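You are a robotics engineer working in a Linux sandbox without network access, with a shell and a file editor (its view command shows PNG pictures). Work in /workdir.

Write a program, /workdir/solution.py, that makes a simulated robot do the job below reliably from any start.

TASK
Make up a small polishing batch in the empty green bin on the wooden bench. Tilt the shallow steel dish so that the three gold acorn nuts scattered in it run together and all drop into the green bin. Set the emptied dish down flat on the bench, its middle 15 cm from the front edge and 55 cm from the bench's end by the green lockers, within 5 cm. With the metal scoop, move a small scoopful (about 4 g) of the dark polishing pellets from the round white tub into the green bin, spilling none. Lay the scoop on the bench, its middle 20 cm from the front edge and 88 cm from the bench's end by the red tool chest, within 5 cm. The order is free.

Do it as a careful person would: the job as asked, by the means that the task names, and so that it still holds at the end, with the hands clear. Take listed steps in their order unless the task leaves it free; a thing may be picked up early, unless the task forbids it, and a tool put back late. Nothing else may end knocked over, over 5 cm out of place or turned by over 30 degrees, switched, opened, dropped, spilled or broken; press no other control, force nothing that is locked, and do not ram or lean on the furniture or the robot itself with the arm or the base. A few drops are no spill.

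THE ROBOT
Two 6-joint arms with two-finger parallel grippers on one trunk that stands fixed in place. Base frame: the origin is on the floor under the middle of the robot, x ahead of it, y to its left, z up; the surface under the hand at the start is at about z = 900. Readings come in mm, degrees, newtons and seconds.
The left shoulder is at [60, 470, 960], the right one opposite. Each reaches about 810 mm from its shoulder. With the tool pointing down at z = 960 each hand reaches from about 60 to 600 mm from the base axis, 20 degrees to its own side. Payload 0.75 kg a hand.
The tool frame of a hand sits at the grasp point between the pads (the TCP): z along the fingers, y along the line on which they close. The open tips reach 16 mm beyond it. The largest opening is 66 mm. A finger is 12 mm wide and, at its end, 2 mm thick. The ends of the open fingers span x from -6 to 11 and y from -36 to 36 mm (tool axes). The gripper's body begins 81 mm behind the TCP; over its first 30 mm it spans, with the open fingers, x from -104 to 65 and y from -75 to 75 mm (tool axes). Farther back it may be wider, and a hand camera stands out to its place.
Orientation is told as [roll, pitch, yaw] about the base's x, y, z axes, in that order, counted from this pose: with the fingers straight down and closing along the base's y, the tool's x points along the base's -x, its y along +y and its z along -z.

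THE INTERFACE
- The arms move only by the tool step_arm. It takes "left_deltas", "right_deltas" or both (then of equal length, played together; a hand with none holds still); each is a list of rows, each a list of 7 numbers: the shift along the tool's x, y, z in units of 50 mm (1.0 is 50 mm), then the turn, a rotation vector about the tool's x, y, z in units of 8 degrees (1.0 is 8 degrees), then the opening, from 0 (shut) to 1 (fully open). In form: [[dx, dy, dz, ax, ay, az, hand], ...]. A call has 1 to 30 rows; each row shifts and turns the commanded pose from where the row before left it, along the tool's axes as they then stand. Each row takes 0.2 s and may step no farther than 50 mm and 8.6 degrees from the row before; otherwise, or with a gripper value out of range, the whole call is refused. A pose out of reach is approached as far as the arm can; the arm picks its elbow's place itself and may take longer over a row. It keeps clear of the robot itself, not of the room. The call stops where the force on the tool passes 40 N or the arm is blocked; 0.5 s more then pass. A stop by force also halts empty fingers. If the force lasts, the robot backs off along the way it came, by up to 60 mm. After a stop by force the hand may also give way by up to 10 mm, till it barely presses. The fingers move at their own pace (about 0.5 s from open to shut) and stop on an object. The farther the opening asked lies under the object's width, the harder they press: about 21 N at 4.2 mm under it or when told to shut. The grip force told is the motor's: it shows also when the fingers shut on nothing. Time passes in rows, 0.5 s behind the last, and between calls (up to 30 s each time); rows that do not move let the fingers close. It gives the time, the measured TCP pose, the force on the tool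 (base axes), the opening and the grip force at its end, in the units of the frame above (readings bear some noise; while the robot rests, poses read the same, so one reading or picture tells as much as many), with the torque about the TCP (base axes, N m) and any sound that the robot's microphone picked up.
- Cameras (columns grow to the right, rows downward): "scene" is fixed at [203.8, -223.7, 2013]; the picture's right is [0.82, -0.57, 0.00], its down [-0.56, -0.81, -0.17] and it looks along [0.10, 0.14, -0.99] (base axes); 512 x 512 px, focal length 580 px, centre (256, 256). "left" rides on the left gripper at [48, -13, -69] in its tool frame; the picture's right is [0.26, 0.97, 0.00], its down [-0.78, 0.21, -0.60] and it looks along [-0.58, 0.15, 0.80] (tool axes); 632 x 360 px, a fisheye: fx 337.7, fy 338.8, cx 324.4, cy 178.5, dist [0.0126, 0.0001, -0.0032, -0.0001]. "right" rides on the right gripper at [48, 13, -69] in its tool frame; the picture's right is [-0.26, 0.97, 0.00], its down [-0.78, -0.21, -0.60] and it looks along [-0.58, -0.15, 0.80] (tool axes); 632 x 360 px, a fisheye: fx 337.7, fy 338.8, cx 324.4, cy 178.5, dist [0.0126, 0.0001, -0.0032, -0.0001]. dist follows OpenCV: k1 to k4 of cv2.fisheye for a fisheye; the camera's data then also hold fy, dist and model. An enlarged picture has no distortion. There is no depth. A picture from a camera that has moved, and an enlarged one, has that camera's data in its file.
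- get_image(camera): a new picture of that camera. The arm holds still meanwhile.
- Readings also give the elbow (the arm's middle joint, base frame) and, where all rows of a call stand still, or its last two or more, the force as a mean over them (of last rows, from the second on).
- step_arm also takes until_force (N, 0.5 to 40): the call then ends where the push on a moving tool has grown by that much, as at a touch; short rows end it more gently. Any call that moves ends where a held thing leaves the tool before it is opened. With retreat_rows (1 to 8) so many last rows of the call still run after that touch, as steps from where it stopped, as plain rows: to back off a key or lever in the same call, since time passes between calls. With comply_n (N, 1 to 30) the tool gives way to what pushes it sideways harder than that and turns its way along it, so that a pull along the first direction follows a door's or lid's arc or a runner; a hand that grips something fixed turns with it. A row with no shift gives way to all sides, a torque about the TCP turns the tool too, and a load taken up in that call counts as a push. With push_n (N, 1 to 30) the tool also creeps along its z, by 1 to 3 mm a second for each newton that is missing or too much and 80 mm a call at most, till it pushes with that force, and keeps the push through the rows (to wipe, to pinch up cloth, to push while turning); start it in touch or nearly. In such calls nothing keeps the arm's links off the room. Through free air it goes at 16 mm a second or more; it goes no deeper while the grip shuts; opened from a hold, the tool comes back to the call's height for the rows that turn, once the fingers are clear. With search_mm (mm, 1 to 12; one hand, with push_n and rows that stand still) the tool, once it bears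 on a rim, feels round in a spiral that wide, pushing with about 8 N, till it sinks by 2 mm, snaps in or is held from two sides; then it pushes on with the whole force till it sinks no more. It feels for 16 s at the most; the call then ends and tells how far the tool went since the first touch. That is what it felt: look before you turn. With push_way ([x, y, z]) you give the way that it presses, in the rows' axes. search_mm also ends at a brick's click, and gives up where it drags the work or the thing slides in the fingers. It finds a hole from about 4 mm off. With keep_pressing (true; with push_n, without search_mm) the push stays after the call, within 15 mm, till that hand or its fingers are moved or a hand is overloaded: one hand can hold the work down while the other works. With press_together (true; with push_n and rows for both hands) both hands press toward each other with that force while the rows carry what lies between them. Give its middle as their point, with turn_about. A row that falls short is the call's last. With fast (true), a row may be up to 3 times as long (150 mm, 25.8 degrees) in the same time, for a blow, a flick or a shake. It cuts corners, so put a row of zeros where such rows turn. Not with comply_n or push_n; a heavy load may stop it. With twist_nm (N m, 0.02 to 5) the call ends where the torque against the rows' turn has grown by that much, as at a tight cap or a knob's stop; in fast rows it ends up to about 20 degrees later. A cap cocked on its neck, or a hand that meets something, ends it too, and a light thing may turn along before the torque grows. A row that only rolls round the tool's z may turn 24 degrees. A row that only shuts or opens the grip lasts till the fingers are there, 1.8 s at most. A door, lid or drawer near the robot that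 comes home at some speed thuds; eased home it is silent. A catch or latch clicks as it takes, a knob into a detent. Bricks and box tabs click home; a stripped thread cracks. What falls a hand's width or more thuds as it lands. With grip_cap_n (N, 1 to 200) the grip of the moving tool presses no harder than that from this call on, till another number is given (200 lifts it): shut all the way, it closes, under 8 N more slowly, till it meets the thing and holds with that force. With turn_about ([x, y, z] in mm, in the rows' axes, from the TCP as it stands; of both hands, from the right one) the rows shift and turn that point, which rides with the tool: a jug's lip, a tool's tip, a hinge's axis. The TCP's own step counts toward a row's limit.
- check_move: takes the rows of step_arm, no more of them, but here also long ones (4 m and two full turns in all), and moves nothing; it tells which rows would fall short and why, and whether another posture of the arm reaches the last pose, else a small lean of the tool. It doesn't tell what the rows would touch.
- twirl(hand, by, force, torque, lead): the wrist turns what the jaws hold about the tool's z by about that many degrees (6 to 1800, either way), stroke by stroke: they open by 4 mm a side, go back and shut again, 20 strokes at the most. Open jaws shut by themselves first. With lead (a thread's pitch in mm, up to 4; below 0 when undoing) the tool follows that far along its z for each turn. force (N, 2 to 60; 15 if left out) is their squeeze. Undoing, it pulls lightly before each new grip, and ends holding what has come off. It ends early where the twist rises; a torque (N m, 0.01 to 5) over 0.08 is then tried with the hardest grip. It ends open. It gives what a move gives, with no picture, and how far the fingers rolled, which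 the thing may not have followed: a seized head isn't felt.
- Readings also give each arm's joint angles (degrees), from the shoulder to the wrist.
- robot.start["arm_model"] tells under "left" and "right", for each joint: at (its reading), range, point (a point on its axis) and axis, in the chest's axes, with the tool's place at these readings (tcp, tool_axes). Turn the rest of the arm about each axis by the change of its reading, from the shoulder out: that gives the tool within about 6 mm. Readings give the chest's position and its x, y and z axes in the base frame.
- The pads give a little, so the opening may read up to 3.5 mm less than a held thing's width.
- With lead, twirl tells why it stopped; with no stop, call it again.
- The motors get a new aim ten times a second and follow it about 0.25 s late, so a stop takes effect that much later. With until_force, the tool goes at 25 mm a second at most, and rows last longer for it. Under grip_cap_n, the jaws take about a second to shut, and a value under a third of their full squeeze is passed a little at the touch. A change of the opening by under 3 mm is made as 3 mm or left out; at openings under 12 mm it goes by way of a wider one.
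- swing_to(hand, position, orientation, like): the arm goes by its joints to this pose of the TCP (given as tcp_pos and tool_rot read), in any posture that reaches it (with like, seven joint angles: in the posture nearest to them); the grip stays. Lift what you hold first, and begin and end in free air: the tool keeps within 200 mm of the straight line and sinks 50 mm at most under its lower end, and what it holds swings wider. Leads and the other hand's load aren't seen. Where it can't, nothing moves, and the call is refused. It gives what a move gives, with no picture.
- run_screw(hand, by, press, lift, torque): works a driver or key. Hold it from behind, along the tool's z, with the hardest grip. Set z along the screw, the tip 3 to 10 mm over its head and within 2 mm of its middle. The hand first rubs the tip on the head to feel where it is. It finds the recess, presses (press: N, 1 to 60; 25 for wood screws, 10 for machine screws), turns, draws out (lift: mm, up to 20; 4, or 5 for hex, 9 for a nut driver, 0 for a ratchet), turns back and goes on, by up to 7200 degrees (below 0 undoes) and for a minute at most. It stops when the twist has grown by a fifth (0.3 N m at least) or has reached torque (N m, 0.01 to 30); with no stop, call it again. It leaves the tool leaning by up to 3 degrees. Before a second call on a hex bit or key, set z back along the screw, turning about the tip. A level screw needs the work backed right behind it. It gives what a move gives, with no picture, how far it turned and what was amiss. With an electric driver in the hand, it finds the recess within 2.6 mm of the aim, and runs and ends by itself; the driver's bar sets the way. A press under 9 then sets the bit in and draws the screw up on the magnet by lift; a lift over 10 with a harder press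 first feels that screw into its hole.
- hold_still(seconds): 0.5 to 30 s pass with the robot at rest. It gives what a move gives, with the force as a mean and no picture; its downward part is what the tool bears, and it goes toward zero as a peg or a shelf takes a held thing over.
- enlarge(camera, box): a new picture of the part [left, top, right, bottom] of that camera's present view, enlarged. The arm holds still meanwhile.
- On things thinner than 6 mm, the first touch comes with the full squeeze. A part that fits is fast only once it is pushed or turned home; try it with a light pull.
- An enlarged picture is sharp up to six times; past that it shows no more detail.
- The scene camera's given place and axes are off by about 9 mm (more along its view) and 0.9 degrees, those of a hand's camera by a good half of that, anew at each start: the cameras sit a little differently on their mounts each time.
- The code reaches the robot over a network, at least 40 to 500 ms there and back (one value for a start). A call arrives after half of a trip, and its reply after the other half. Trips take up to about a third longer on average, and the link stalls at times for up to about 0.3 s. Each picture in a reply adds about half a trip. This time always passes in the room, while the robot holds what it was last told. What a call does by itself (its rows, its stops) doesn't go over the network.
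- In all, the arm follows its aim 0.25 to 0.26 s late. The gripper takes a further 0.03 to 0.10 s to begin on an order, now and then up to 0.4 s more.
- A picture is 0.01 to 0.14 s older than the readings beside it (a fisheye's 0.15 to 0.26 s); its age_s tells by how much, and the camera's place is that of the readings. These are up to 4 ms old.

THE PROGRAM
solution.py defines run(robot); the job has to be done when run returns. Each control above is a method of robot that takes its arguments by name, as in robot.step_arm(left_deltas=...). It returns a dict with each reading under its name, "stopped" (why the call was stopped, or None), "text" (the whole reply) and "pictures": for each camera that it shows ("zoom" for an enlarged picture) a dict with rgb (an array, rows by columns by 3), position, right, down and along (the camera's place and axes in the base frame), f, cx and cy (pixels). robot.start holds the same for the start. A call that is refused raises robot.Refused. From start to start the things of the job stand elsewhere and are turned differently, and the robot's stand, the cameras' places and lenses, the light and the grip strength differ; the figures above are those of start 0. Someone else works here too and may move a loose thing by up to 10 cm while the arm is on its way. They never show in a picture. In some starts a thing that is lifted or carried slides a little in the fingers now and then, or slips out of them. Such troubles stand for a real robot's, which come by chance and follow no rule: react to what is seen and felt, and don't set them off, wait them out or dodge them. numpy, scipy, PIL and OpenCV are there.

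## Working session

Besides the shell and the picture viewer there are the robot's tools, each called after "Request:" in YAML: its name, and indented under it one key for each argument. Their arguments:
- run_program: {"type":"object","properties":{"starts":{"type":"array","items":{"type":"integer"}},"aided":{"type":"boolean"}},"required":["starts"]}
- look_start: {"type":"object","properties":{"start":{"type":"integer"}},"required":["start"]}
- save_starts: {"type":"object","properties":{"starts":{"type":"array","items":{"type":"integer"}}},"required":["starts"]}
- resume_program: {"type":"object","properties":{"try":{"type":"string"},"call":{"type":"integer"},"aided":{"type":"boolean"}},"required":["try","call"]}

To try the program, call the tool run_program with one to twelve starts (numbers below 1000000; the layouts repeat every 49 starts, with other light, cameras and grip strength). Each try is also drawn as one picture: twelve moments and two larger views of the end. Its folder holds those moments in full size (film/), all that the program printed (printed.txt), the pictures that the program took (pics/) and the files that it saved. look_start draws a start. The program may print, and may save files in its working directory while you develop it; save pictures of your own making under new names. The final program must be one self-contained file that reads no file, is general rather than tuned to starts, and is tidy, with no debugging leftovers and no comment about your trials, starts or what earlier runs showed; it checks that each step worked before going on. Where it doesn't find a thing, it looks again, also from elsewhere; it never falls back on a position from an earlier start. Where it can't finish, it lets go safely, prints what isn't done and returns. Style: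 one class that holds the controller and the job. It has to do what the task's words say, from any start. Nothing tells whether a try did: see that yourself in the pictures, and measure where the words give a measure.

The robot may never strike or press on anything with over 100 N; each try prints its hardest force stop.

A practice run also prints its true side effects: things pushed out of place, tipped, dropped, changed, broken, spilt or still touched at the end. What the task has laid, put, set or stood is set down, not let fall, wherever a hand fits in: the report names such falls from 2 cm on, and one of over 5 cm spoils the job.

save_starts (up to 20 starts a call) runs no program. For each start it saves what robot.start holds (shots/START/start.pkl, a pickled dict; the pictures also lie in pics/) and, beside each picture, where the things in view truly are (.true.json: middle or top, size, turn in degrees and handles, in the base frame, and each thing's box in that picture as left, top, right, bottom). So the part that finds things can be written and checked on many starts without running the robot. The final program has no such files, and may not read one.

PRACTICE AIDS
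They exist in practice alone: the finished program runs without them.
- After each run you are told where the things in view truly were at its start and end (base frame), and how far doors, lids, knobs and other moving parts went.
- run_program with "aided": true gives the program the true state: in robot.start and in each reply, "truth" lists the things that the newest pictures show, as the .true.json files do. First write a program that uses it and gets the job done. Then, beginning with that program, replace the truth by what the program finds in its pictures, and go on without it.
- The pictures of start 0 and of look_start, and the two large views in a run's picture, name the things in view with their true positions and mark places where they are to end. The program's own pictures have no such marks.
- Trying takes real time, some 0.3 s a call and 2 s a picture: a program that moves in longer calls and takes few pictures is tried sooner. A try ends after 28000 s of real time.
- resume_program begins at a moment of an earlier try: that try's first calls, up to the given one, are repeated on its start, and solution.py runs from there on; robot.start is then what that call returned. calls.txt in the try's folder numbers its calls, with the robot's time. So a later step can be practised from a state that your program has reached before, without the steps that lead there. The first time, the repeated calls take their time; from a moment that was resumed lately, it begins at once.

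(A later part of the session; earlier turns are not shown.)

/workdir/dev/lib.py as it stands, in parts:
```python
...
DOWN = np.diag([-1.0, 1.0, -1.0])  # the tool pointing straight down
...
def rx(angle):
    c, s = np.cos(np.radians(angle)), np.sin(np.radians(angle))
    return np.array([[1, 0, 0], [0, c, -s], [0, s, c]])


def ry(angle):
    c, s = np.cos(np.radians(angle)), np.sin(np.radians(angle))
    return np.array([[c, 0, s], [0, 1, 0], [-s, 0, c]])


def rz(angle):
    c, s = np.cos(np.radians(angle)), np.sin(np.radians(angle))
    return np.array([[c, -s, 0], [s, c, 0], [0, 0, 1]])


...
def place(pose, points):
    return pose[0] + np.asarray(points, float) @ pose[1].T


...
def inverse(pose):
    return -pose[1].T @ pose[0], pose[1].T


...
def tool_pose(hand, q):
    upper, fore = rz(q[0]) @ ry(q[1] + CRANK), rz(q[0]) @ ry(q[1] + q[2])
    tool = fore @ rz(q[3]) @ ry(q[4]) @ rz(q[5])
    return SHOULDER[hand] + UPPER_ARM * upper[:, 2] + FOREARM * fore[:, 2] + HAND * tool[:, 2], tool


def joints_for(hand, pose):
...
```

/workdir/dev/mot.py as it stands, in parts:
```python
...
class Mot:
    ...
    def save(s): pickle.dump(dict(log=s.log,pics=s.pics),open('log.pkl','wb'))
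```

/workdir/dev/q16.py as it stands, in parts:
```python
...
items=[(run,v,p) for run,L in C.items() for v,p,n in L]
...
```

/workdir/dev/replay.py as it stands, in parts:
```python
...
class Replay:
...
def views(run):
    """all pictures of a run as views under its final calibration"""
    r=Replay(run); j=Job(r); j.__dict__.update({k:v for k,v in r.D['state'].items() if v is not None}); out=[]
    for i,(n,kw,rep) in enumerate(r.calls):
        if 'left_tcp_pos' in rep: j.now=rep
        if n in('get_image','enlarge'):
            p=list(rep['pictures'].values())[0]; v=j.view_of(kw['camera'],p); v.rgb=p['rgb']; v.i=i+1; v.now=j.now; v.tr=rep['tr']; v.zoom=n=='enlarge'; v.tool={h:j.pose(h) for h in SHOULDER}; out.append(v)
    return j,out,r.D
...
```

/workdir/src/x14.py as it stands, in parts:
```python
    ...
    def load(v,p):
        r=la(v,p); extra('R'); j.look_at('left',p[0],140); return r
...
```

```bash
cd /workdir/src; cat b_vision.py
```

```text
def lens(view, angle):
    return angle * (1 + np.polyval([*view.dist[::-1], 0], angle * angle))


def project(view, points, pose=None):
    position, rotation = pose or view.pose
    d = (np.asarray(points, float) - position) @ rotation
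    off_axis = np.hypot(d[..., 0], d[..., 1]) + 1e-9
    if view.dist is None:
        scale = 1 / np.maximum(d[..., 2], 1e-3)
    else:
        scale = lens(view, np.arctan2(off_axis, d[..., 2])) / off_axis
    return np.clip(view.centre + view.focal * d[..., :2] * scale[..., None], -3000, 3000)


def rays(view, pixels):
    """Directions in the camera's own axes."""
    m = (np.asarray(pixels, float) - view.centre) / view.focal
    radius = np.linalg.norm(m, axis=-1, keepdims=True) + 1e-9
    angle = np.arctan(radius)
    if view.dist is not None:
        for _ in range(6):
            angle = angle + radius - lens(view, angle)
    return np.concatenate([m / radius * np.sin(angle), np.cos(angle)], -1)


def landing(pose, directions, height=BENCH):
    d = directions @ pose[1].T
    return pose[0] + d * (height - pose[0][2]) / np.minimum(d[..., 2:], -1e-3)


def sample(view, image, points, pose=None):
    pixels = project(view, points, pose).astype(np.float32).reshape(-1, np.shape(points)[-2], 2)
    return cv2.remap(image.astype(np.float32), pixels, None, cv2.INTER_LINEAR).reshape(np.shape(points)[:-1])


def nudged(pose, change):
    return pose[0] + change[:3], spin(change[3:]) @ pose[1]


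def blur(image, sigma):
    return cv2.GaussianBlur(image.astype(np.float32), (0, 0), sigma)


def tones(rgb):
    """Warmth, greenness and lightness of each pixel, on a logarithmic scale."""
    red, green, blue = np.log(blur(rgb, 0.8) + 6).transpose(2, 0, 1)
    return np.dstack([red - blue, green - (red + blue) / 2, (red + green + blue) / 3])


def wood_tone(tone):
    """The commonest brown among the pixels."""
    brown = tone[(np.abs(tone - [0.8, 0.05, 4.7]) < [0.45, 0.12, 0.9]).all(-1)]
    if len(brown) < 500:
        raise RuntimeError("a camera does not see the bench")
    middle = np.median(brown, 0)
    return np.median(brown[(np.abs(brown - middle) < [0.15, 0.07, 0.6]).all(-1)], 0)


def is_wood(view):
    warm, green, light = view.tone.transpose(2, 0, 1)
    return (np.abs(warm) < 0.2) & (np.abs(green) < 0.07) & (light > -0.9) & (light < 0.5)


def grain(view, pose):
    """The wood's pattern as the view shows it on the map, and where it shows it."""
    wood = cv2.morphologyEx(is_wood(view).astype(np.uint8), cv2.MORPH_CLOSE, np.ones((3, 3)))
    wood = cv2.erode(wood, np.ones((7, 7)), borderValue=0)
    d = MAP - pose[0]
    reach = np.linalg.norm(d, axis=2)
    sharp = (reach ** 2 < -3.5 * d[..., 2] * view.focal[0]) & (d @ pose[1][:, 2] > 0.3 * reach)
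    seen = ((sample(view, wood, MAP, pose) > 0.99) & sharp).astype(np.float32)
    light = sample(view, view.tone[..., 2], MAP, pose) * seen
    fine, coarse = (blur(light, sigma) / (blur(seen, sigma) + 1e-4) for sigma in (1.2, 6))
    return np.tanh((fine - coarse) / 0.06) * seen, seen


def match_grain(view, pose, reference, reach, half=22):
    """Pairs of rays of the view and the points of the reference map that show the same grain."""
    def correlate(area, patch):
        return cv2.matchTemplate(area, patch, cv2.TM_CCORR)

    pattern, seen = grain(view, pose)
    n = int(reach / CELL)
    known_pattern, known = (np.pad(image, n) for image in reference)
    here, there = [], []
    for i in range(0, len(MAP) - 2 * half, half):
        for j in range(0, MAP.shape[1] - 2 * half, half):
            box = np.s_[i:i + 2 * half, j:j + 2 * half]
            wide = np.s_[i:i + 2 * (half + n), j:j + 2 * (half + n)]
            patch, mask = pattern[box], seen[box]
            if mask.mean() < 0.5:
                continue
            power = correlate(known_pattern[wide] ** 2, mask) * correlate(known[wide], patch ** 2)
            shared = np.minimum(1, correlate(known[wide], mask) / (0.4 * mask.size))
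            score = correlate(known_pattern[wide], patch) / np.sqrt(np.maximum(power, 1e-3)) * shared
            k, l = np.unravel_index(score.argmax(), score.shape)
            if score[k, l] > 0.5 and 0 < min(k, l) and max(k, l) < 2 * n:
                peak = [0.5 * (a - c) / (a - 2 * b + c - 1e-9)
                        for a, b, c in (score[k - 1:k + 2, l], score[k, l - 1:l + 2])]
                here.append(MAP[box][mask > 0].mean(0))
                there.append(here[-1] + CELL * np.array([k - n + peak[0], l - n + peak[1], 0]))
    return (np.reshape(here, (-1, 3)) - pose[0]) @ pose[1], np.reshape(there, (-1, 3))


def register(view, reference):
    """Those matches of a hand's view with the map that agree on one place of its camera."""
    def misses(change):
        return (landing(nudged(view.pose, change), directions) - points)[:, :2]

    change, leeway = np.zeros(6), np.array([20, 20, 20, 4, 4, 4])
    for reach, scatter in ((80, 6), (20, 2), (8, 1)):
        directions, points = match_grain(view, nudged(view.pose, change), reference, reach)
        if len(points) < 8:
            return directions[:0], points[:0]
        for scale in (4 * scatter, scatter):
            change = least_squares(lambda x: np.append(misses(x), x / leeway), change, loss="cauchy",
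                                   f_scale=scale, x_scale=leeway).x
    good = np.linalg.norm(misses(change), axis=1) < 2.5
    good &= good.mean() > 0.6 and good.sum() >= 8
    return directions[good], points[good]


def ground_at(x, y):
    return np.stack(np.meshgrid(x, y, [BENCH], indexing="ij"), -1)[:, :, 0]


def fill(shape, outlines):
    mask = np.zeros(shape[:2], np.uint8)
    for outline in outlines:
        cv2.fillConvexPoly(mask, cv2.convexHull(np.round(outline * 16).astype(np.int32)), 1, cv2.LINE_8, 4)
    return mask


def silhouette(view, name, pose):
    return fill(view.tone.shape, [project(view, place(pose, part)) for part in SHAPES[name]])


def contour(view, parts, pose, spacing=4.0):
    """Pixels along the outline of some convex parts in a view, with their outward normals one mm long."""
    hulls = [cv2.convexHull(project(view, place(pose, part)).astype(np.float32))[:, 0] for part in parts]
    pixels_per_mm = view.focal[0] / np.linalg.norm(pose[0] - view.pose[0])
    points, normals = [], []
    for hull in hulls:
        sides = np.roll(hull, -1, 0) - hull
        lengths = np.linalg.norm(sides, axis=1) + 1e-9
        ends = np.cumsum(lengths)
        along = np.linspace(0, ends[-1], 1 + int(ends[-1] / (spacing * pixels_per_mm)), endpoint=False)
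        k = np.searchsorted(ends, along, side="right")
        points.append(hull[k] + sides[k] * (1 - (ends[k] - along) / lengths[k])[:, None])
        normals.append(sides[k, ::-1] * [1, -1] / lengths[k, None] * pixels_per_mm)
    points, normals = np.concatenate(points), np.concatenate(normals)
    outer = np.ones(len(points), bool)
    for hull in hulls if len(hulls) > 1 else []:
        sides, offsets = np.roll(hull, -1, 0) - hull, (points + normals)[:, None] - hull
        outer &= (sides[:, 0] * offsets[..., 1] - sides[:, 1] * offsets[..., 0] < 0).any(1)
    return points[outer], normals[outer]


def flanks(view, evidence, name, pose, depths):
    """The evidence just inside the outline of a thing's face, and just outside that of its body."""
    sides = []
    for parts, sign in ((FACES[name], -1), (SHAPES[name], 1)):
        points, normals = contour(view, parts, pose)
        pixels = points[:, None] + sign * normals[:, None] * np.array(depths)[:, None]
        sides.append(cv2.remap(evidence, pixels.astype(np.float32), None, cv2.INTER_LINEAR).mean(1))
    return sides


def fit_outline(name, sights, pose_of, steps, leeway=None):
    """Vary a thing's pose till its outline parts it best from its ground in all (view, evidence) pairs.

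    Gives the pose and the shares of the outline that the pictures confirm and that they deny.
    """
    def cost(x, depths):
        sides = [flanks(*sight, name, pose_of(x), depths) for sight in sights]
        doubt = 0 if leeway is None else 0.02 * np.sum((x / leeway) ** 2)
        return sum(outside.mean() - inside.mean() for inside, outside in sides) + doubt

    x = np.zeros(len(steps))
    for depths, size in (([2, 5, 9, 14], 1.0), ([0.7, 1.5, 3, 5], 0.4), ([0.5, 1, 2], 0.15)):
        simplex = x + np.vstack([0 * x, np.diag(steps)]) * size
        x = minimize(cost, x, args=(depths,), method="Nelder-Mead",
                     options=dict(initial_simplex=simplex, xatol=0.3 * size, fatol=0.01)).x
    return (pose_of(x), *agreement(name, sights, pose_of(x)))


def agreement(name, sights, pose):
    sides = [flanks(*sight, name, pose, [4, 6]) for sight in sights]
    confirmed = [min(np.mean(inside > 0.3), np.mean(1 - outside) / 2) for inside, outside in sides]
    denied = [np.mean(inside < -0.3) for inside, _ in sides]
    return max(confirmed), max(denied)


def candidates(name, sights, count=3):
    """The likeliest poses of a thing anywhere on the map."""
    height = max(part[:, 2].max() for part in SHAPES[name]) / 2
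    ground = (MAP + height * UP)[::2, ::2]
    evidence = np.clip(sum(sample(view, image, ground) for view, image in sights), -1, 3)
    headings = np.arange(0, SYMMETRY[name], 8)
    scores = []
    for heading in headings:
        body = fill((71, 71), [(part @ rz(heading).T)[:, 1::-1] / (2 * CELL) + 35 for part in SHAPES[name]])
        rim = cv2.dilate(body, np.ones((9, 9))) - body
        scores.append(cv2.filter2D(evidence, -1, body / body.sum() - rim / rim.sum(),
                                   borderType=cv2.BORDER_CONSTANT))
    best, turned = np.max(scores, 0), np.argmax(scores, 0)
    poses = []
    for _ in range(count):
        cell = np.unravel_index(best.argmax(), best.shape)
        poses.append((ground[cell] - height * UP, rz(headings[turned[cell]])))
        best[np.linalg.norm(ground - ground[cell], axis=2) < 50] = -9
    return poses


def edge_along(found, seen, coordinates, width):
    """Where along the first axis the share of found among the seen cells rises, or None without a clear rise."""
    found, seen = (np.convolve(cells.sum(1), np.ones(width), "valid") for cells in (found * seen, seen))
    share = np.where(seen > 10 * width, found / np.maximum(seen, 1), np.nan)
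    rise = np.nan_to_num(share[width:] - share[:-width])
    k = rise.argmax()
    return coordinates[k + width - 1:k + width + 1].mean() if rise[k] > 0.4 else None


def disc(radius):
    return cv2.getStructuringElement(cv2.MORPH_ELLIPSE, (2 * radius + 1,) * 2)


def floor_of(name, height):
    """A grid with cells of half a mm across the bin or the dish, in its own frame."""
    length, width, _ = SHAPES[name][0].max(0) - 1
    return ground_at(np.arange(-length, length, 0.5), np.arange(-width, width, 0.5)) + (height - BENCH) * UP


def pellets_in(view, pose):
    """Where pellets lie on the bin's floor: each is a round spot, greyer and lighter than its ground."""
    grid = floor_of("bin", 7)
    red, green, blue = (blur(sample(view, view.rgb[..., k], place(pose, grid)), 1.3) for k in range(3))
    rest = (red + blue) / 2
    grey = (rest - np.percentile(rest / (green + 1), 20) * green) / (green + 2)
    grey, spot = (cv2.morphologyEx(image, cv2.MORPH_OPEN, disc(4)) for image in (grey, grey + np.log(rest + 2) / 4))
    (xx, xy), (_, yy) = map(np.gradient, np.gradient(blur(spot, 3)))
    roundness = -100 * ((xx + yy) / 2 + np.hypot((xx - yy) / 2, xy))
    floor_shows = blur(green - rest, 2) / np.median(green - rest)
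    solid = (floor_shows < 0.65) & (blur(grey, 2) > 0.1 + 0.3 * floor_shows) & (np.abs(grid[..., 1]) < 51)
    return grid[(roundness == cv2.dilate(roundness, disc(10))) & (roundness > 0.3) & solid]


def load_area(view, pose):
    """How many square mm at the scoop's nose show the pellets' grey, which is cooler and greener than the tub."""
    steps = np.stack(np.meshgrid(*[np.arange(-40, 40, 0.5)] * 2), -1)
    grid = place(pose, [104, 0, 14]) + steps @ view.pose[1][:, :2].T
    warm, green, light = (blur(sample(view, view.tone[..., k], grid), 1.3) for k in range(3))
    below = (steps[..., 1] > 15) & (warm < -0.25)
    if below.sum() < 1000:
        raise RuntimeError("the tub is not seen behind the scoop")
    wall = below & (warm > np.percentile(warm[below], 40)) & (light > np.percentile(light[below], 30))
    cooler, greener = warm / np.median(warm[wall]) - 1, green - np.median(green[wall])
    pellets = np.hypot((cooler - 0.42) / 0.28, (greener - 0.07) / 0.058) < 1
    pellets &= (sample(view, view.rgb.max(2), grid) < 240) & (np.linalg.norm(steps, axis=2) < 36)
    return cv2.morphologyEx(pellets.astype(np.uint8), cv2.MORPH_OPEN, disc(4)).sum() / 4


def nuts_in(view, name, pose):
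    """Where nuts lie in the bin or the dish; they mirror their surroundings, but with little blue."""
    grid, found = floor_of(name, 18), []
    red, blue = (blur(sample(view, view.rgb[..., k], place(pose, grid)), 1.5) for k in (0, 2))
    warm = np.log((red + 4) / (blue + 4))
    gold = cv2.morphologyEx((warm > np.median(warm) + 0.45).astype(np.float32), cv2.MORPH_CLOSE, disc(6))
    while True:
        share = cv2.filter2D(gold, -1, disc(28) / disc(28).sum(), borderType=cv2.BORDER_CONSTANT)
        _, best, _, cell = cv2.minMaxLoc(share)
        if best < 0.4:
            return np.reshape(found, (-1, 3))
        found.append(grid[cell[::-1]])
        cv2.circle(gold, cell, 38, 0, -1)
```

```bash
cd /workdir/dev; ls ../runs | tail -12; cat r22.py; python3 r22.py 036_start28 50 84; cat ../runs/036_start28/printed.txt | head -30
```

```text
035_start13
035_start28
035_start7
035_start8
036_start1
036_start14
036_start15
036_start27
036_start28
036_start45
036_start7
036_start8
from replay import *
import sys
run,a,b=sys.argv[1],int(sys.argv[2]),int(sys.argv[3]); name=sys.argv[4] if len(sys.argv)>4 else 'flour scoop'; h='right' if 'scoop' in name else 'left'
D=Replay(run).D
for i,(n,kw,rep) in enumerate(D['calls']):
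    if a<=i+1<=b:
        t=rep['tr'].get(name,[{}])[0]
        print(i+1,n[:6],rep.get('clock'),*([rep[h+'_tcp_pos'],rep[h+'_width'],rep[h+'_grip_force'],rep[h+'_contact_force']] if h+'_width' in rep else []),t.get('centre'),t.get('yaw'),t.get('tilt'),rep.get('sound',''),(rep.get('stopped') or '')[:70])
50 get_im None [318.0, -357.0, 921.0] 54.0 0  
51 step_a 86.7 [174.4, -627.6, 1231.4] 23.1 0.1 [1.8, -0.6, -0.1] [318.0, -357.0, 921.0] 54.0 0  
52 step_a 93.5 [337.4, -447.8, 1140.5] 23.1 0.0 [0.1, -0.8, 7.4] [318.0, -357.0, 921.0] 54.0 0  
53 step_a 96.4 [328.4, -348.4, 1105.1] 23.1 0.1 [1.0, -0.6, 6.5] [318.0, -357.0, 921.0] 54.0 0  
54 step_a 98.1 [322.6, -339.5, 1019.0] 23.1 0.1 [1.6, -0.3, 7.2] [318.0, -357.0, 921.0] 54.0 0  
55 get_im None [318.0, -357.0, 921.0] 54.0 0  
56 step_a 100.8 [305.0, -322.9, 972.3] 23.1 0.2 [2.4, 0.2, 7.5] [318.0, -357.0, 921.0] 54.0 0  
57 get_im None [318.0, -357.0, 921.0] 54.0 0  
58 get_im None [318.0, -357.0, 921.0] 54.0 0  
59 step_a 103.1 [305.9, -320.1, 955.9] 23.1 0.0 [1.7, 0.4, 6.7] [318.0, -357.0, 921.0] 54.0 0  
60 step_a 104.4 [307.8, -323.3, 942.1] 23.1 0.1 [0.7, 1.5, 6.5] [318.0, -357.0, 921.0] 54.0 0  
61 step_a 105.7 [307.7, -322.4, 932.0] 23.1 0.1 [1.5, -1.2, 7.7] [317.0, -356.0, 921.0] 54.0 5  
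62 step_a 107.0 [307.4, -322.2, 931.8] 1.8 32.6 [0.0, -2.1, 5.1] [316.0, -355.0, 921.0] 53.0 6  
63 get_im None [316.0, -355.0, 921.0] 53.0 6  
64 step_a 109.2 [311.3, -324.6, 956.2] 1.8 33.4 [-11.4, -4.6, -5.4] [314.0, -355.0, 923.0] 54.0 3  
65 step_a 111.1 [311.9, -325.8, 1039.5] 1.8 33.0 [1.2, 0.0, -11.1] [315.0, -356.0, 1006.0] 52.0 3  
66 step_a 115.5 [408.9, -57.2, 1155.8] 1.8 33.3 [-7.6, -13.5, -7.2] [427.0, -68.0, 1120.0] 4.0 58  
67 step_a 118.2 [418.1, -97.3, 1139.2] 1.8 32.9 [-11.1, -22.5, -12.7] [420.0, -118.0, 1107.0] -41.0 58  
68 get_im None [420.0, -118.0, 1107.0] -41.0 58  
69 get_im None [420.0, -118.0, 1107.0] -41.0 58  
70 step_a 120.9 [386.2, -70.4, 1088.2] 1.8 32.7 [1.7, 2.4, 4.5] [396.0, -96.0, 1067.0] -43.0 80  
71 step_a 122.2 [385.8, -68.8, 1072.5] 1.8 32.5 [0.5, 3.7, 4.5] [397.0, -94.0, 1051.0] -43.0 80  
72 step_a 127.1 [432.2, -108.2, 1032.0] 1.8 32.8 [5.2, 10.9, -0.9] [429.0, -123.0, 998.0] -39.0 43  
73 step_a 132.1 [415.8, -97.2, 1143.0] 1.7 33.3 [-9.4, -23.3, -12.4] [418.0, -117.0, 1110.0] -41.0 55  
74 step_a 135.6 [411.9, -60.6, 1148.8] 1.7 32.9 [9.4, 19.6, 6.6] [430.0, -72.0, 1112.0] 6.0 55  
75 enlarg None [430.0, -72.0, 1112.0] 6.0 55  
76 step_a 140.9 [347.7, 137.3, 1125.9] 1.7 32.6 [-8.6, -30.1, -13.7] [369.0, 135.0, 1086.0] 31.0 55  
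77 get_im None [369.0, 135.0, 1086.0] 31.0 55  
78 get_im None [369.0, 135.0, 1086.0] 31.0 55  
79 step_a 147.0 [266.4, 82.0, 1080.8] 0.0 24.3 [-0.2, -0.7, -0.3] [400.0, 209.0, 937.0] -6.0 7  stopped in row 21 (right hand): the held thing left the tool; the comm
80 step_a 148.6 [266.4, 82.0, 1080.8] 23.0 0.0 [-0.5, -0.2, -0.2] [400.0, 208.0, 936.0] -5.0 6  
81 step_a 150.7 [257.3, 77.9, 1134.7] 23.0 0.0 [-0.1, -0.4, -9.0] [400.0, 208.0, 936.0] -5.0 6  
82 step_a 157.4 [294.1, -672.9, 1186.4] 23.0 0.1 [1.1, -0.4, -8.3] [400.0, 208.0, 936.0] -5.0 6  
83 step_a 162.8 [180.8, -638.3, 1223.7] 23.0 0.1 [4.3, -2.8, -2.0] [400.0, 208.0, 936.0] -5.0 6  
84 enlarg None [400.0, 208.0, 936.0] -5.0 6  
pel 0; p14 a312; tip bin; STOP 79 row 21 (right hand): the held thing left the tool; the comm
Interrupted: the scoop is not in the hand
#83 pel 9; dish nuts 3; #125 restore [330. 104.] [280.  89.] [334.0, 101.0, 930.0] -97.0; dish nuts 0; bin nuts 3; Interrupted: the scoop was not found
Not done: laying the scoop in its place
```

```bash
cd /workdir; ls runs/036_start28 runs/036_start28/film runs/036_start28/pics | head -90; sed -n 74,82p runs/036_start28/calls.txt; python3 - <<'E'
import pickle
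D=pickle.load(open('/workdir/runs/036_start28/log.pkl','rb'))
for i in (75,76,77,78,79):
    n,kw,rep=D['calls'][i]; print(i+1,n,rep.get('stopped'),rep.get('sound'),{k:[(x.get('centre'),x.get('yaw')) for x in v] for k,v in rep['tr'].items()})
E
```

```text
runs/036_start28:
calls.txt
film
film.png
log.pkl
pics
printed.txt
solution.py

runs/036_start28/film:
00_0s.png
01_36s.png
02_56s.png
03_79s.png
04_107s.png
05_149s.png
06_194s.png
07_243s.png
08_316s.png
09_355s.png
10_379s.png
11_397s.png

runs/036_start28/pics:
000_left.json
000_left.png
000_right.json
000_right.png
000_scene.json
000_scene.png
002_scene.json
002_scene.png
003_zoom.json
003_zoom.png
004_zoom.json
004_zoom.png
005_zoom.json
005_zoom.png
006_zoom.json
006_zoom.png
009_left.json
009_left.png
010_right.json
010_right.png
014_left.json
014_left.png
015_right.json
015_right.png
018_left.json
018_left.png
019_right.json
019_right.png
022_left.json
022_left.png
023_right.json
023_right.png
026_left.json
026_left.png
027_right.json
027_right.png
029_left.json
029_left.png
031_right.json
031_right.png
034_scene.json
034_scene.png
036_left.json
036_left.png
037_right.json
037_right.png
040_scene.json
040_scene.png
041_zoom.json
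041_zoom.png
042_scene.json
042_scene.png
043_zoom.json
043_zoom.png
044_scene.json
044_scene.png
045_zoom.json
045_zoom.png
046_scene.json
046_scene.png
047_zoom.json
047_zoom.png
048_scene.json
048_scene.png
049_zoom.json
049_zoom.png
74 135.6 s step_arm
75 135.8 s enlarge
76 140.9 s step_arm
77 141.1 s get_image
78 141.5 s get_image
79 147.0 s step_arm
80 148.6 s step_arm
81 150.7 s step_arm
82 157.4 s step_arm
76 step_arm None None {'parts dish': [([370.0, 250.0, 912.0], 0.0)], 'finished bin': [([299.0, 91.0, 930.0], -96.0)], 'tarnished acorn nut': [([340.0, 270.0, 919.0], 0.0), ([370.0, 225.0, 919.0], 0.0), ([400.0, 270.0, 919.0], 0.0)], 'flour scoop': [([369.0, 135.0, 1086.0], 31.0)], 'tub of tumbling media': [([376.0, -79.0, 940.0], -177.0)]}
77 get_image None None {'parts dish': [([370.0, 250.0, 912.0], 0.0)], 'finished bin': [([299.0, 91.0, 930.0], -96.0)], 'tarnished acorn nut': [([340.0, 270.0, 919.0], 0.0), ([370.0, 225.0, 919.0], 0.0), ([400.0, 270.0, 919.0], 0.0)], 'flour scoop': [([369.0, 135.0, 1086.0], 31.0)], 'tub of tumbling media': [([376.0, -79.0, 940.0], -177.0)]}
78 get_image None None {'parts dish': [([370.0, 250.0, 912.0], 0.0)], 'finished bin': [([299.0, 91.0, 930.0], -96.0)], 'tarnished acorn nut': [([340.0, 270.0, 919.0], 0.0), ([370.0, 225.0, 919.0], 0.0), ([400.0, 270.0, 919.0], 0.0)], 'flour scoop': [([369.0, 135.0, 1086.0], 31.0)], 'tub of tumbling media': [([376.0, -79.0, 940.0], -177.0)]}
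79 step_arm stopped in row 21 (right hand): the held thing left the tool; the commanded pose is now the measured one None {'parts dish': [([370.0, 250.0, 912.0], 0.0)], 'finished bin': [([302.0, 91.0, 930.0], -95.0)], 'tarnished acorn nut': [([340.0, 270.0, 919.0], 0.0), ([370.0, 250.0, 919.0], 11.0), ([400.0, 270.0, 919.0], 0.0)], 'flour scoop': [([400.0, 209.0, 937.0], -6.0)], 'tub of tumbling media': [([376.0, -79.0, 940.0], -177.0)]}
80 step_arm None None {'parts dish': [([370.0, 250.0, 912.0], 0.0)], 'finished bin': [([302.0, 91.0, 930.0], -95.0)], 'tarnished acorn nut': [([340.0, 270.0, 919.0], 0.0), ([370.0, 250.0, 919.0], 11.0), ([400.0, 270.0, 919.0], 0.0)], 'flour scoop': [([400.0, 208.0, 936.0], -5.0)], 'tub of tumbling media': [([376.0, -79.0, 940.0], -177.0)]}
```

```bash
cd /workdir/runs; grep -l "left the tool\|not in the hand" */printed.txt | while read f; do echo "== $f"; grep -o "STOP [0-9]* row [0-9]* ([a-z]* hand): the held\|the [a-z]* is not in the hand" $f | tr '\n' ';'; echo; done | paste - - ; ls -d 0[23]* | wc -l; ls -d 0[23]* | sed 's/_start.*//' | uniq -c | tr '\n' ' '; ls -d *start28
```

```text
== 013_start14/printed.txt	
== 018_start14/printed.txt	
== 020_start14/printed.txt	
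== 024_start0/printed.txt	
== 024_start24/printed.txt	
== 025_start9/printed.txt	
== 027_start0/printed.txt	the scoop is not in the hand;
== 029_start16/printed.txt	the scoop is not in the hand;the dish is not in the hand;
== 029_start48/printed.txt	the scoop is not in the hand;the dish is not in the hand;the dish is not in the hand;the dish is not in the hand;the dish is not in the hand;
== 029_start6/printed.txt	the dish is not in the hand;
== 030_start2/printed.txt	STOP 64 row 6 (right hand): the held;the scoop is not in the hand;
== 030_start21/printed.txt	STOP 184 row 6 (left hand): the held;the dish is not in the hand;
== 030_start48/printed.txt	STOP 66 row 8 (right hand): the held;the scoop is not in the hand;
== 033_start18/printed.txt	STOP 217 row 6 (left hand): the held;the dish is not in the hand;
== 033_start28/printed.txt	STOP 158 row 5 (right hand): the held;the scoop is not in the hand;STOP 239 row 20 (right hand): the held;the scoop is not in the hand;the scoop is not in the hand;STOP 300 row 5 (left hand): the held;the dish is not in the hand;STOP 328 row 4 (left hand): the held;the dish is not in the hand;
== 035_start7/printed.txt	the scoop is not in the hand;
== 036_start1/printed.txt	STOP 135 row 5 (left hand): the held;the dish is not in the hand;
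== 036_start28/printed.txt	STOP 79 row 21 (right hand): the held;the scoop is not in the hand;
== 036_start7/printed.txt	STOP 64 row 4 (right hand): the held;the scoop is not in the hand;
77
      2 020       2 021       3 022       3 023       3 024       3 025       2 026       2 027       2 028       6 029       8 030       6 031       8 032      12 033       1 034       6 035       8 036 013_start28
014_start28
032_start28
033_start28
035_start28
036_start28
```

```bash
cd /workdir/dev; cat q23.py; python3 q23.py '036*'; python3 q23.py '035*28'; cat ../runs/036_start45/printed.txt
```

```text
# estimated against true pose of the held scoop at the load pictures
from replay import *
import sys,glob,os
for pat in sys.argv[1:]:
  for run in sorted(os.path.basename(p) for p in glob.glob('/workdir/runs/'+pat)):
    D=Replay(run).D; out=[]
    for m in D['marks']:
        if m[0][0]=='a':
            c=D['calls'][m[1]-1][2]; t=c['tr'].get('flour scoop'); p=m[3]
            if not t: out.append('?'); continue
            t=t[0]; e=np.array(t['centre'])-place(p,[0,0,21])
            out.append('%s y%d t%d w%.1f'%(np.int32(e@p[1]),(t['yaw']-bearing(p[1][:,0])+180)%360-180,t['tilt']-np.degrees(np.arccos(p[1][2,2])),c['right_width']))
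    print(run,' | '.join(out[:2]+out[2:][-1:]))
036_start1 [  0   0 -24] y179 t1 w1.8 | [ -1   3 -21] y179 t0 w1.8 | [ -1   5 -20] y179 t0 w1.8
036_start14 [ -5   1 -11] y-179 t2 w1.7 | [ -5   1 -13] y-179 t3 w1.7 | [ -5   2 -15] y-179 t3 w1.7
036_start15 [1 1 7] y179 t1 w1.9 | [1 1 6] y178 t1 w1.9 | [1 1 1] y178 t0 w1.9
036_start27 [ 0  1 -3] y179 t0 w1.9
036_start28 [ -1  -6 -19] y-179 t0 w1.7
036_start45 [ 0 -4 -1] y-179 t1 w2.1 | [ 0 -5 -1] y-178 t0 w2.1
036_start7 [-1  2  0] y177 t0 w1.8 | [-2  2 -3] y178 t0 w1.8 | [  0   1 -20] y177 t0 w1.8
036_start8 [ -3  -3 -19] y-179 t0 w1.9
035_start28 [ 0 -2 -5] y-179 t0 w1.8 | [-1 -3 -4] y-179 t0 w1.8 | [  0  -8 -26] y-179 t3 w2.0
pel 0; Interrupted: the scoop has been moved
#107 pel 0; p14 a68; p10 a302; tip bin; #183 pel 8; dish nuts 3; #225 restore [422. -24.] [382. -59.] [410.0, -12.0, 930.0] 77.0; dish nuts 0; bin nuts 3; 
```

```bash
cd /workdir/dev; cat replay.py | head -40; cat > u1.py <<'E'
# true scoop centre in the calibrated tool frame, call by call while held
from replay import *
import sys,glob,os
for pat in sys.argv[1:]:
  for run in sorted(os.path.basename(p) for p in glob.glob('/workdir/runs/'+pat)):
    if not os.path.exists('/workdir/runs/%s/log.pkl'%run): continue
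    D=Replay(run).D; z=D['state']['zero']['right']; out=[]; last=None
    for i,(n,kw,rep) in enumerate(D['calls']):
        if n!='step_arm': continue
        t=rep['tr'].get('flour scoop')
        if not(1<rep['right_width']<6 and rep['right_grip_force']>5):
            if last is not None: out.append('||')
            last=None; continue
        if not t: continue
        r,p,y=rep['right_tool_rot']; pose=tool_pose('right',joints_for('right',(np.array(rep['right_tcp_pos']),rz(y)@ry(p)@rx(r)@DOWN))+z)
        e=place(inverse(pose),t[0]['centre'])
        if last is None: last=e; out.append('[%d] %s'%(i+1,np.int32(e))); continue
        d=e-last
        out.append('%d:%d,%d(z%d,t%d)'%(i+1,d[0],d[2],t[0]['centre'][2],t[0]['tilt']))
    print(run,' '.join(out))
E
python3 u1.py '036_start1' '036_start28' '036_start8' '036_start7' '036_start14' '036_start15'
```

```text
from lib import *
import pickle
np.set_printoptions(precision=1, suppress=True, linewidth=220)
from viz import tile
class Replay:
    class Refused(Exception): pass
    def __init__(s,run):
        s.D=pickle.load(open(f'/workdir/runs/{run}/log.pkl','rb')); s.start=s.D['start']; s.calls=s.D['calls']; s.i=0
    def __getattr__(s,n):
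        def f(**kw):
            c=s.calls[s.i]; s.i+=1; assert c[0]==n,(c[0],n,s.i); return c[2]
        return f
def views(run):
    """all pictures of a run as views under its final calibration"""
    r=Replay(run); j=Job(r); j.__dict__.update({k:v for k,v in r.D['state'].items() if v is not None}); out=[]
    for i,(n,kw,rep) in enumerate(r.calls):
        if 'left_tcp_pos' in rep: j.now=rep
        if n in('get_image','enlarge'):
            p=list(rep['pictures'].values())[0]; v=j.view_of(kw['camera'],p); v.rgb=p['rgb']; v.i=i+1; v.now=j.now; v.tr=rep['tr']; v.zoom=n=='enlarge'; v.tool={h:j.pose(h) for h in SHOULDER}; out.append(v)
    return j,out,r.D
def drawn(v,items,scale=1,parts=FACES):
    im=cv2.resize(v.rgb,None,fx=scale,fy=scale,interpolation=cv2.INTER_CUBIC)
    for name,pose in items:
        for u in contour(v,parts[name],pose,2.)[0]: cv2.circle(im,tuple(np.round((u+.5)*scale*8-4).astype(int)),7,(255,0,255),-1,cv2.LINE_AA,3)
    return im
036_start1 [60] [22 22 12] 62:0,0(z941,t4) 63:-5,21(z1000,t23) 64:-5,29(z1118,t58) 65:-5,28(z1102,t57) 68:-5,28(z1062,t78) 69:-4,29(z1050,t78) 70:-4,27(z1005,t47) 71:-4,27(z1094,t55) 72:-3,28(z1112,t56) 74:-4,28(z1111,t57) 77:-4,28(z1064,t77) 78:-4,28(z1053,t78) 79:-1,23(z1005,t42) 80:0,25(z1090,t53) 81:0,25(z1118,t55) 83:0,25(z1114,t56) 86:0,25(z1064,t77) 87:0,24(z1053,t77) 88:1,20(z1007,t40) 89:0,24(z1093,t54) 90:0,24(z1119,t55) 92:0,22(z1098,t61) 95:1,23(z1071,t112) 97:2,20(z1106,t58) 98:1,25(z1076,t28) 99:2,24(z1068,t4) 100:2,24(z942,t5) 102:3,25(z928,t9) 103:3,22(z921,t9) ||
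036_start28 [62] [24 16 12] 64:0,16(z923,t3) 65:0,17(z1006,t3) 66:-5,21(z1120,t58) 67:-6,19(z1107,t58) 70:-6,17(z1067,t80) 71:-7,18(z1051,t80) 72:-6,17(z998,t43) 73:-7,19(z1110,t55) 74:-5,22(z1112,t55) 76:-4,24(z1086,t55) ||
036_start8 [60] [33 22 11] 62:0,0(z934,t4) 63:0,0(z1016,t4) 64:-13,8(z1154,t52) 65:-11,11(z1124,t56) 66:-15,8(z1112,t55) 69:-14,10(z1070,t78) 70:-14,10(z1054,t78) 71:-14,13(z1002,t45) 72:-15,15(z1110,t56) 73:-11,17(z1110,t55) 75:-8,18(z1093,t61) 78:-8,12(z1064,t114) 80:-8,14(z1108,t60) 81:-1,15(z1076,t9) 82:-1,15(z1075,t10) 83:0,15(z953,t10) 85:-1,15(z925,t9) 86:-1,13(z921,t8) ||
036_start7 [61] [24 18 12] 63:0,1(z946,t13) || [89] [26 18 16] 91:0,0(z947,t17) 92:-1,0(z1028,t17) 93:0,0(z1134,t56) 94:0,0(z1114,t55) 97:0,0(z1078,t78) 98:0,0(z1062,t78) 99:-1,-2(z1017,t46) 100:-3,6(z1114,t55) 101:-3,6(z1134,t55) 103:-3,5(z1110,t54) 106:-2,6(z1076,t78) 107:-3,5(z1061,t78) 108:-4,4(z1012,t45) 109:-4,9(z1112,t55) 110:-4,9(z1134,t56) 112:-3,9(z1107,t55) 115:-4,9(z1076,t79) 116:-4,9(z1059,t79) 117:-5,7(z1011,t45) 118:-6,13(z1111,t55) 119:-5,13(z1127,t56) 121:-8,16(z1104,t55) 124:-8,17(z1075,t79) 125:-8,16(z1057,t79) 126:-9,14(z1006,t47) 127:-10,21(z1102,t55) 128:-10,21(z1126,t56) 130:-10,21(z1098,t55) 133:-10,22(z1073,t78) 134:-10,22(z1057,t79) 135:-9,17(z1006,t44) 136:-10,24(z1099,t55) 137:-10,24(z1122,t56) 139:-12,22(z1091,t65) 142:-12,24(z1072,t112) 144:-11,22(z1114,t65) 145:-15,24(z1068,t15) 146:-15,24(z949,t14) 148:-15,25(z944,t9) 149:-16,25(z942,t8) ||
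036_start14 [83] [-26  18  21] 85:0,0(z933,t4) 86:0,0(z1018,t4) 87:10,7(z1127,t59) 88:4,4(z1121,t57) 91:4,4(z1072,t79) 92:5,5(z1056,t78) 93:5,4(z1007,t48) 94:4,5(z1114,t57) 95:10,7(z1123,t58) 97:4,3(z1122,t57) 100:5,6(z1072,t79) 101:5,7(z1055,t79) 102:4,6(z1005,t49) 103:5,6(z1113,t59) 104:11,9(z1123,t58) 106:5,6(z1121,t58) 109:5,6(z1072,t79) 110:6,6(z1057,t79) 111:5,7(z1002,t50) 112:6,7(z1112,t59) 113:12,11(z1120,t58) 115:10,8(z1085,t50) 118:11,10(z1068,t111) 120:11,10(z1090,t50) 121:16,7(z1076,t35) 122:16,7(z960,t32) 124:17,7(z930,t10) 125:17,7(z922,t9) ||
036_start15 [60] [28 24  9] 62:0,0(z940,t4) 63:0,0(z1024,t4) 64:-6,-2(z1135,t57) 65:-6,-1(z1106,t55) 68:-6,-3(z1077,t79) 69:-6,-2(z1064,t78) 70:-7,-1(z1015,t47) 71:-6,-2(z1107,t55) 72:-5,-2(z1144,t57) 74:-6,-2(z1108,t55) 77:-5,-3(z1077,t78) 78:-6,-2(z1064,t79) 79:-6,-1(z1015,t47) 80:-5,-1(z1107,t55) 81:-6,-2(z1144,t57) 83:-6,-2(z1107,t56) 86:-5,-2(z1078,t79) 87:-5,-3(z1063,t78) 88:-6,-1(z1016,t47) 89:-6,-2(z1107,t56) 90:-5,-2(z1143,t57) 92:-6,-2(z1109,t56) 95:-5,-2(z1077,t78) 96:-5,-3(z1064,t78) 97:-5,-2(z1015,t47) 98:-5,-2(z1107,t56) 99:-5,-2(z1141,t56) 101:-5,-2(z1111,t56) 104:-5,-2(z1077,t79) 105:-5,-3(z1065,t79) 106:-6,-1(z1012,t46) 107:-5,-1(z1107,t56) 108:-4,-2(z1144,t56) 110:-6,-1(z1104,t71) 113:-6,-1(z1059,t113) 115:-6,-1(z1124,t70) 116:1,0(z1092,t5) 117:1,2(z1089,t16) 118:1,1(z972,t14) 120:1,1(z929,t8) 121:0,1(z924,t8) || [145] [27 17 12] 147:0,0(z930,t3) 148:0,0(z1019,t3) 149:-6,-2(z1135,t57) 150:-5,-2(z1115,t55) 153:-5,-3(z1064,t78) 154:-5,-3(z1057,t78) 155:-6,-2(z1016,t45) 156:-5,-2(z1104,t55) 157:-4,-1(z1129,t55) 159:-5,-2(z1119,t51) 162:-5,-2(z1085,t114) 164:-5,-2(z1126,t49) 165:-5,-2(z1105,t55) 168:-5,-2(z1075,t78) 169:-5,-3(z1063,t78) 170:-5,-1(z1011,t45) 171:-4,-2(z1104,t55) 172:-4,-2(z1127,t55) 174:-5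,-2(z1120,t51) 177:-4,-2(z1084,t114) 179:-5,-2(z1126,t50) 180:-5,-2(z1104,t54) 183:-4,-2(z1076,t78) 184:-4,-3(z1063,t78) 185:-4,-1(z1011,t45) 186:-4,-2(z1103,t55) 187:-4,-2(z1130,t55) 189:-6,-1(z1114,t71) 192:-6,-1(z1062,t113) 194:-6,-1(z1123,t70) 195:1,0(z1092,t10) 196:2,0(z1086,t8) 197:1,0(z965,t6) 199:1,1(z941,t13) 200:2,1(z922,t13) ||
```

```bash
cd /workdir/dev; cat viz.py; cat > u2.py <<'E'
from replay import *
import sys,os
ims=[]
for run in sys.argv[1:]:
    j,vs,D=views(run)
    hv=[v for v in vs if v.camera=='right' and 1<v.now['right_width']<6 and v.now['right_grip_force']>5]
    for v in hv[:2]:
        im=v.rgb.copy(); cv2.putText(im,'%s %d'%(run,v.i),(5,20),0,.6,(255,255,0),2); ims.append(im)
if os.path.exists('m.png'): os.remove('m.png')
from PIL import Image
Image.fromarray(np.vstack([np.hstack(ims[k:k+2]) for k in range(0,len(ims)-1,2)])).save('m.png')
E
python3 u2.py 036_start1 036_start8 036_start15 036_start14
```

```text
import numpy as np, cv2, pickle
from scipy.spatial.transform import Rotation as Rot
np.set_printoptions(precision=1, suppress=True, linewidth=200)
def proj(c,P):
    d=np.asarray(P,float)-c['position']; x=d@c['right']; y=d@c['down']; z=d@c['along']
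    if c.get('model')=='fisheye':
        r=np.hypot(x,y)+1e-9; t=np.arctan2(r,z); k=c['dist']; td=t*(1+k[0]*t**2+k[1]*t**4+k[2]*t**6+k[3]*t**8)
        return np.stack([c['cx']+c['f']*td*x/r,c['cy']+c['fy']*td*y/r],-1)
    z=np.maximum(z,1e-3)
    return np.stack([c['cx']+c['f']*x/z,c['cy']+c['f']*y/z],-1)
def rect(c,sx,sy,yaw,z,n=20):
    t=np.linspace(-.5,.5,n); o=np.ones(n)*.5
    p=np.concatenate([np.c_[t,-o],np.c_[o,t],np.c_[-t,o],np.c_[-o,-t]])*[sx,sy]; a=np.radians(yaw)
    p=p@np.array([[np.cos(a),np.sin(a)],[-np.sin(a),np.cos(a)]])+np.array(c[:2]); return np.c_[p,np.full(len(p),z)]
def circ(c,r,z):
    t=np.linspace(0,2*np.pi,80); return np.c_[c[0]+r*np.cos(t),c[1]+r*np.sin(t),np.full(80,z)]
def draw(im,c,P,col):
    cv2.polylines(im,[np.round(np.clip(proj(c,P),-5000,5000)*8).astype(np.int32)],True,col,1,cv2.LINE_AA,3)
def overlay(c,things):
    im=c['rgb'].copy()
    for t in things:
        if t['name'] in('parts dish','finished bin'): draw(im,c,rect(t['centre'],*t['size'][:2],t['yaw'],t['foot_top_z'][1]),(255,0,255))
        if t['name']=='flour scoop': draw(im,c,rect(t['centre'],*t['size'][:2],t['yaw'],930),(255,0,255))
        if t['name'].startswith('tub'): draw(im,c,circ(t['centre'],84,980),(255,0,255))
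    return im
def tile(ims,cols,out,scale=1):
    if scale!=1: ims=[cv2.resize(i,None,fx=scale,fy=scale,interpolation=cv2.INTER_AREA) for i in ims]
    h=max(i.shape[0] for i in ims); w=max(i.shape[1] for i in ims)
    M=np.zeros((h*((len(ims)+cols-1)//cols),w*cols,3),np.uint8)
    for k,i in enumerate(ims):
        if i.ndim==2: i=np.dstack([i]*3)
        M[h*(k//cols):h*(k//cols)+i.shape[0],w*(k%cols):w*(k%cols)+i.shape[1]]=i
    cv2.imwrite(out,M[...,::-1])
```

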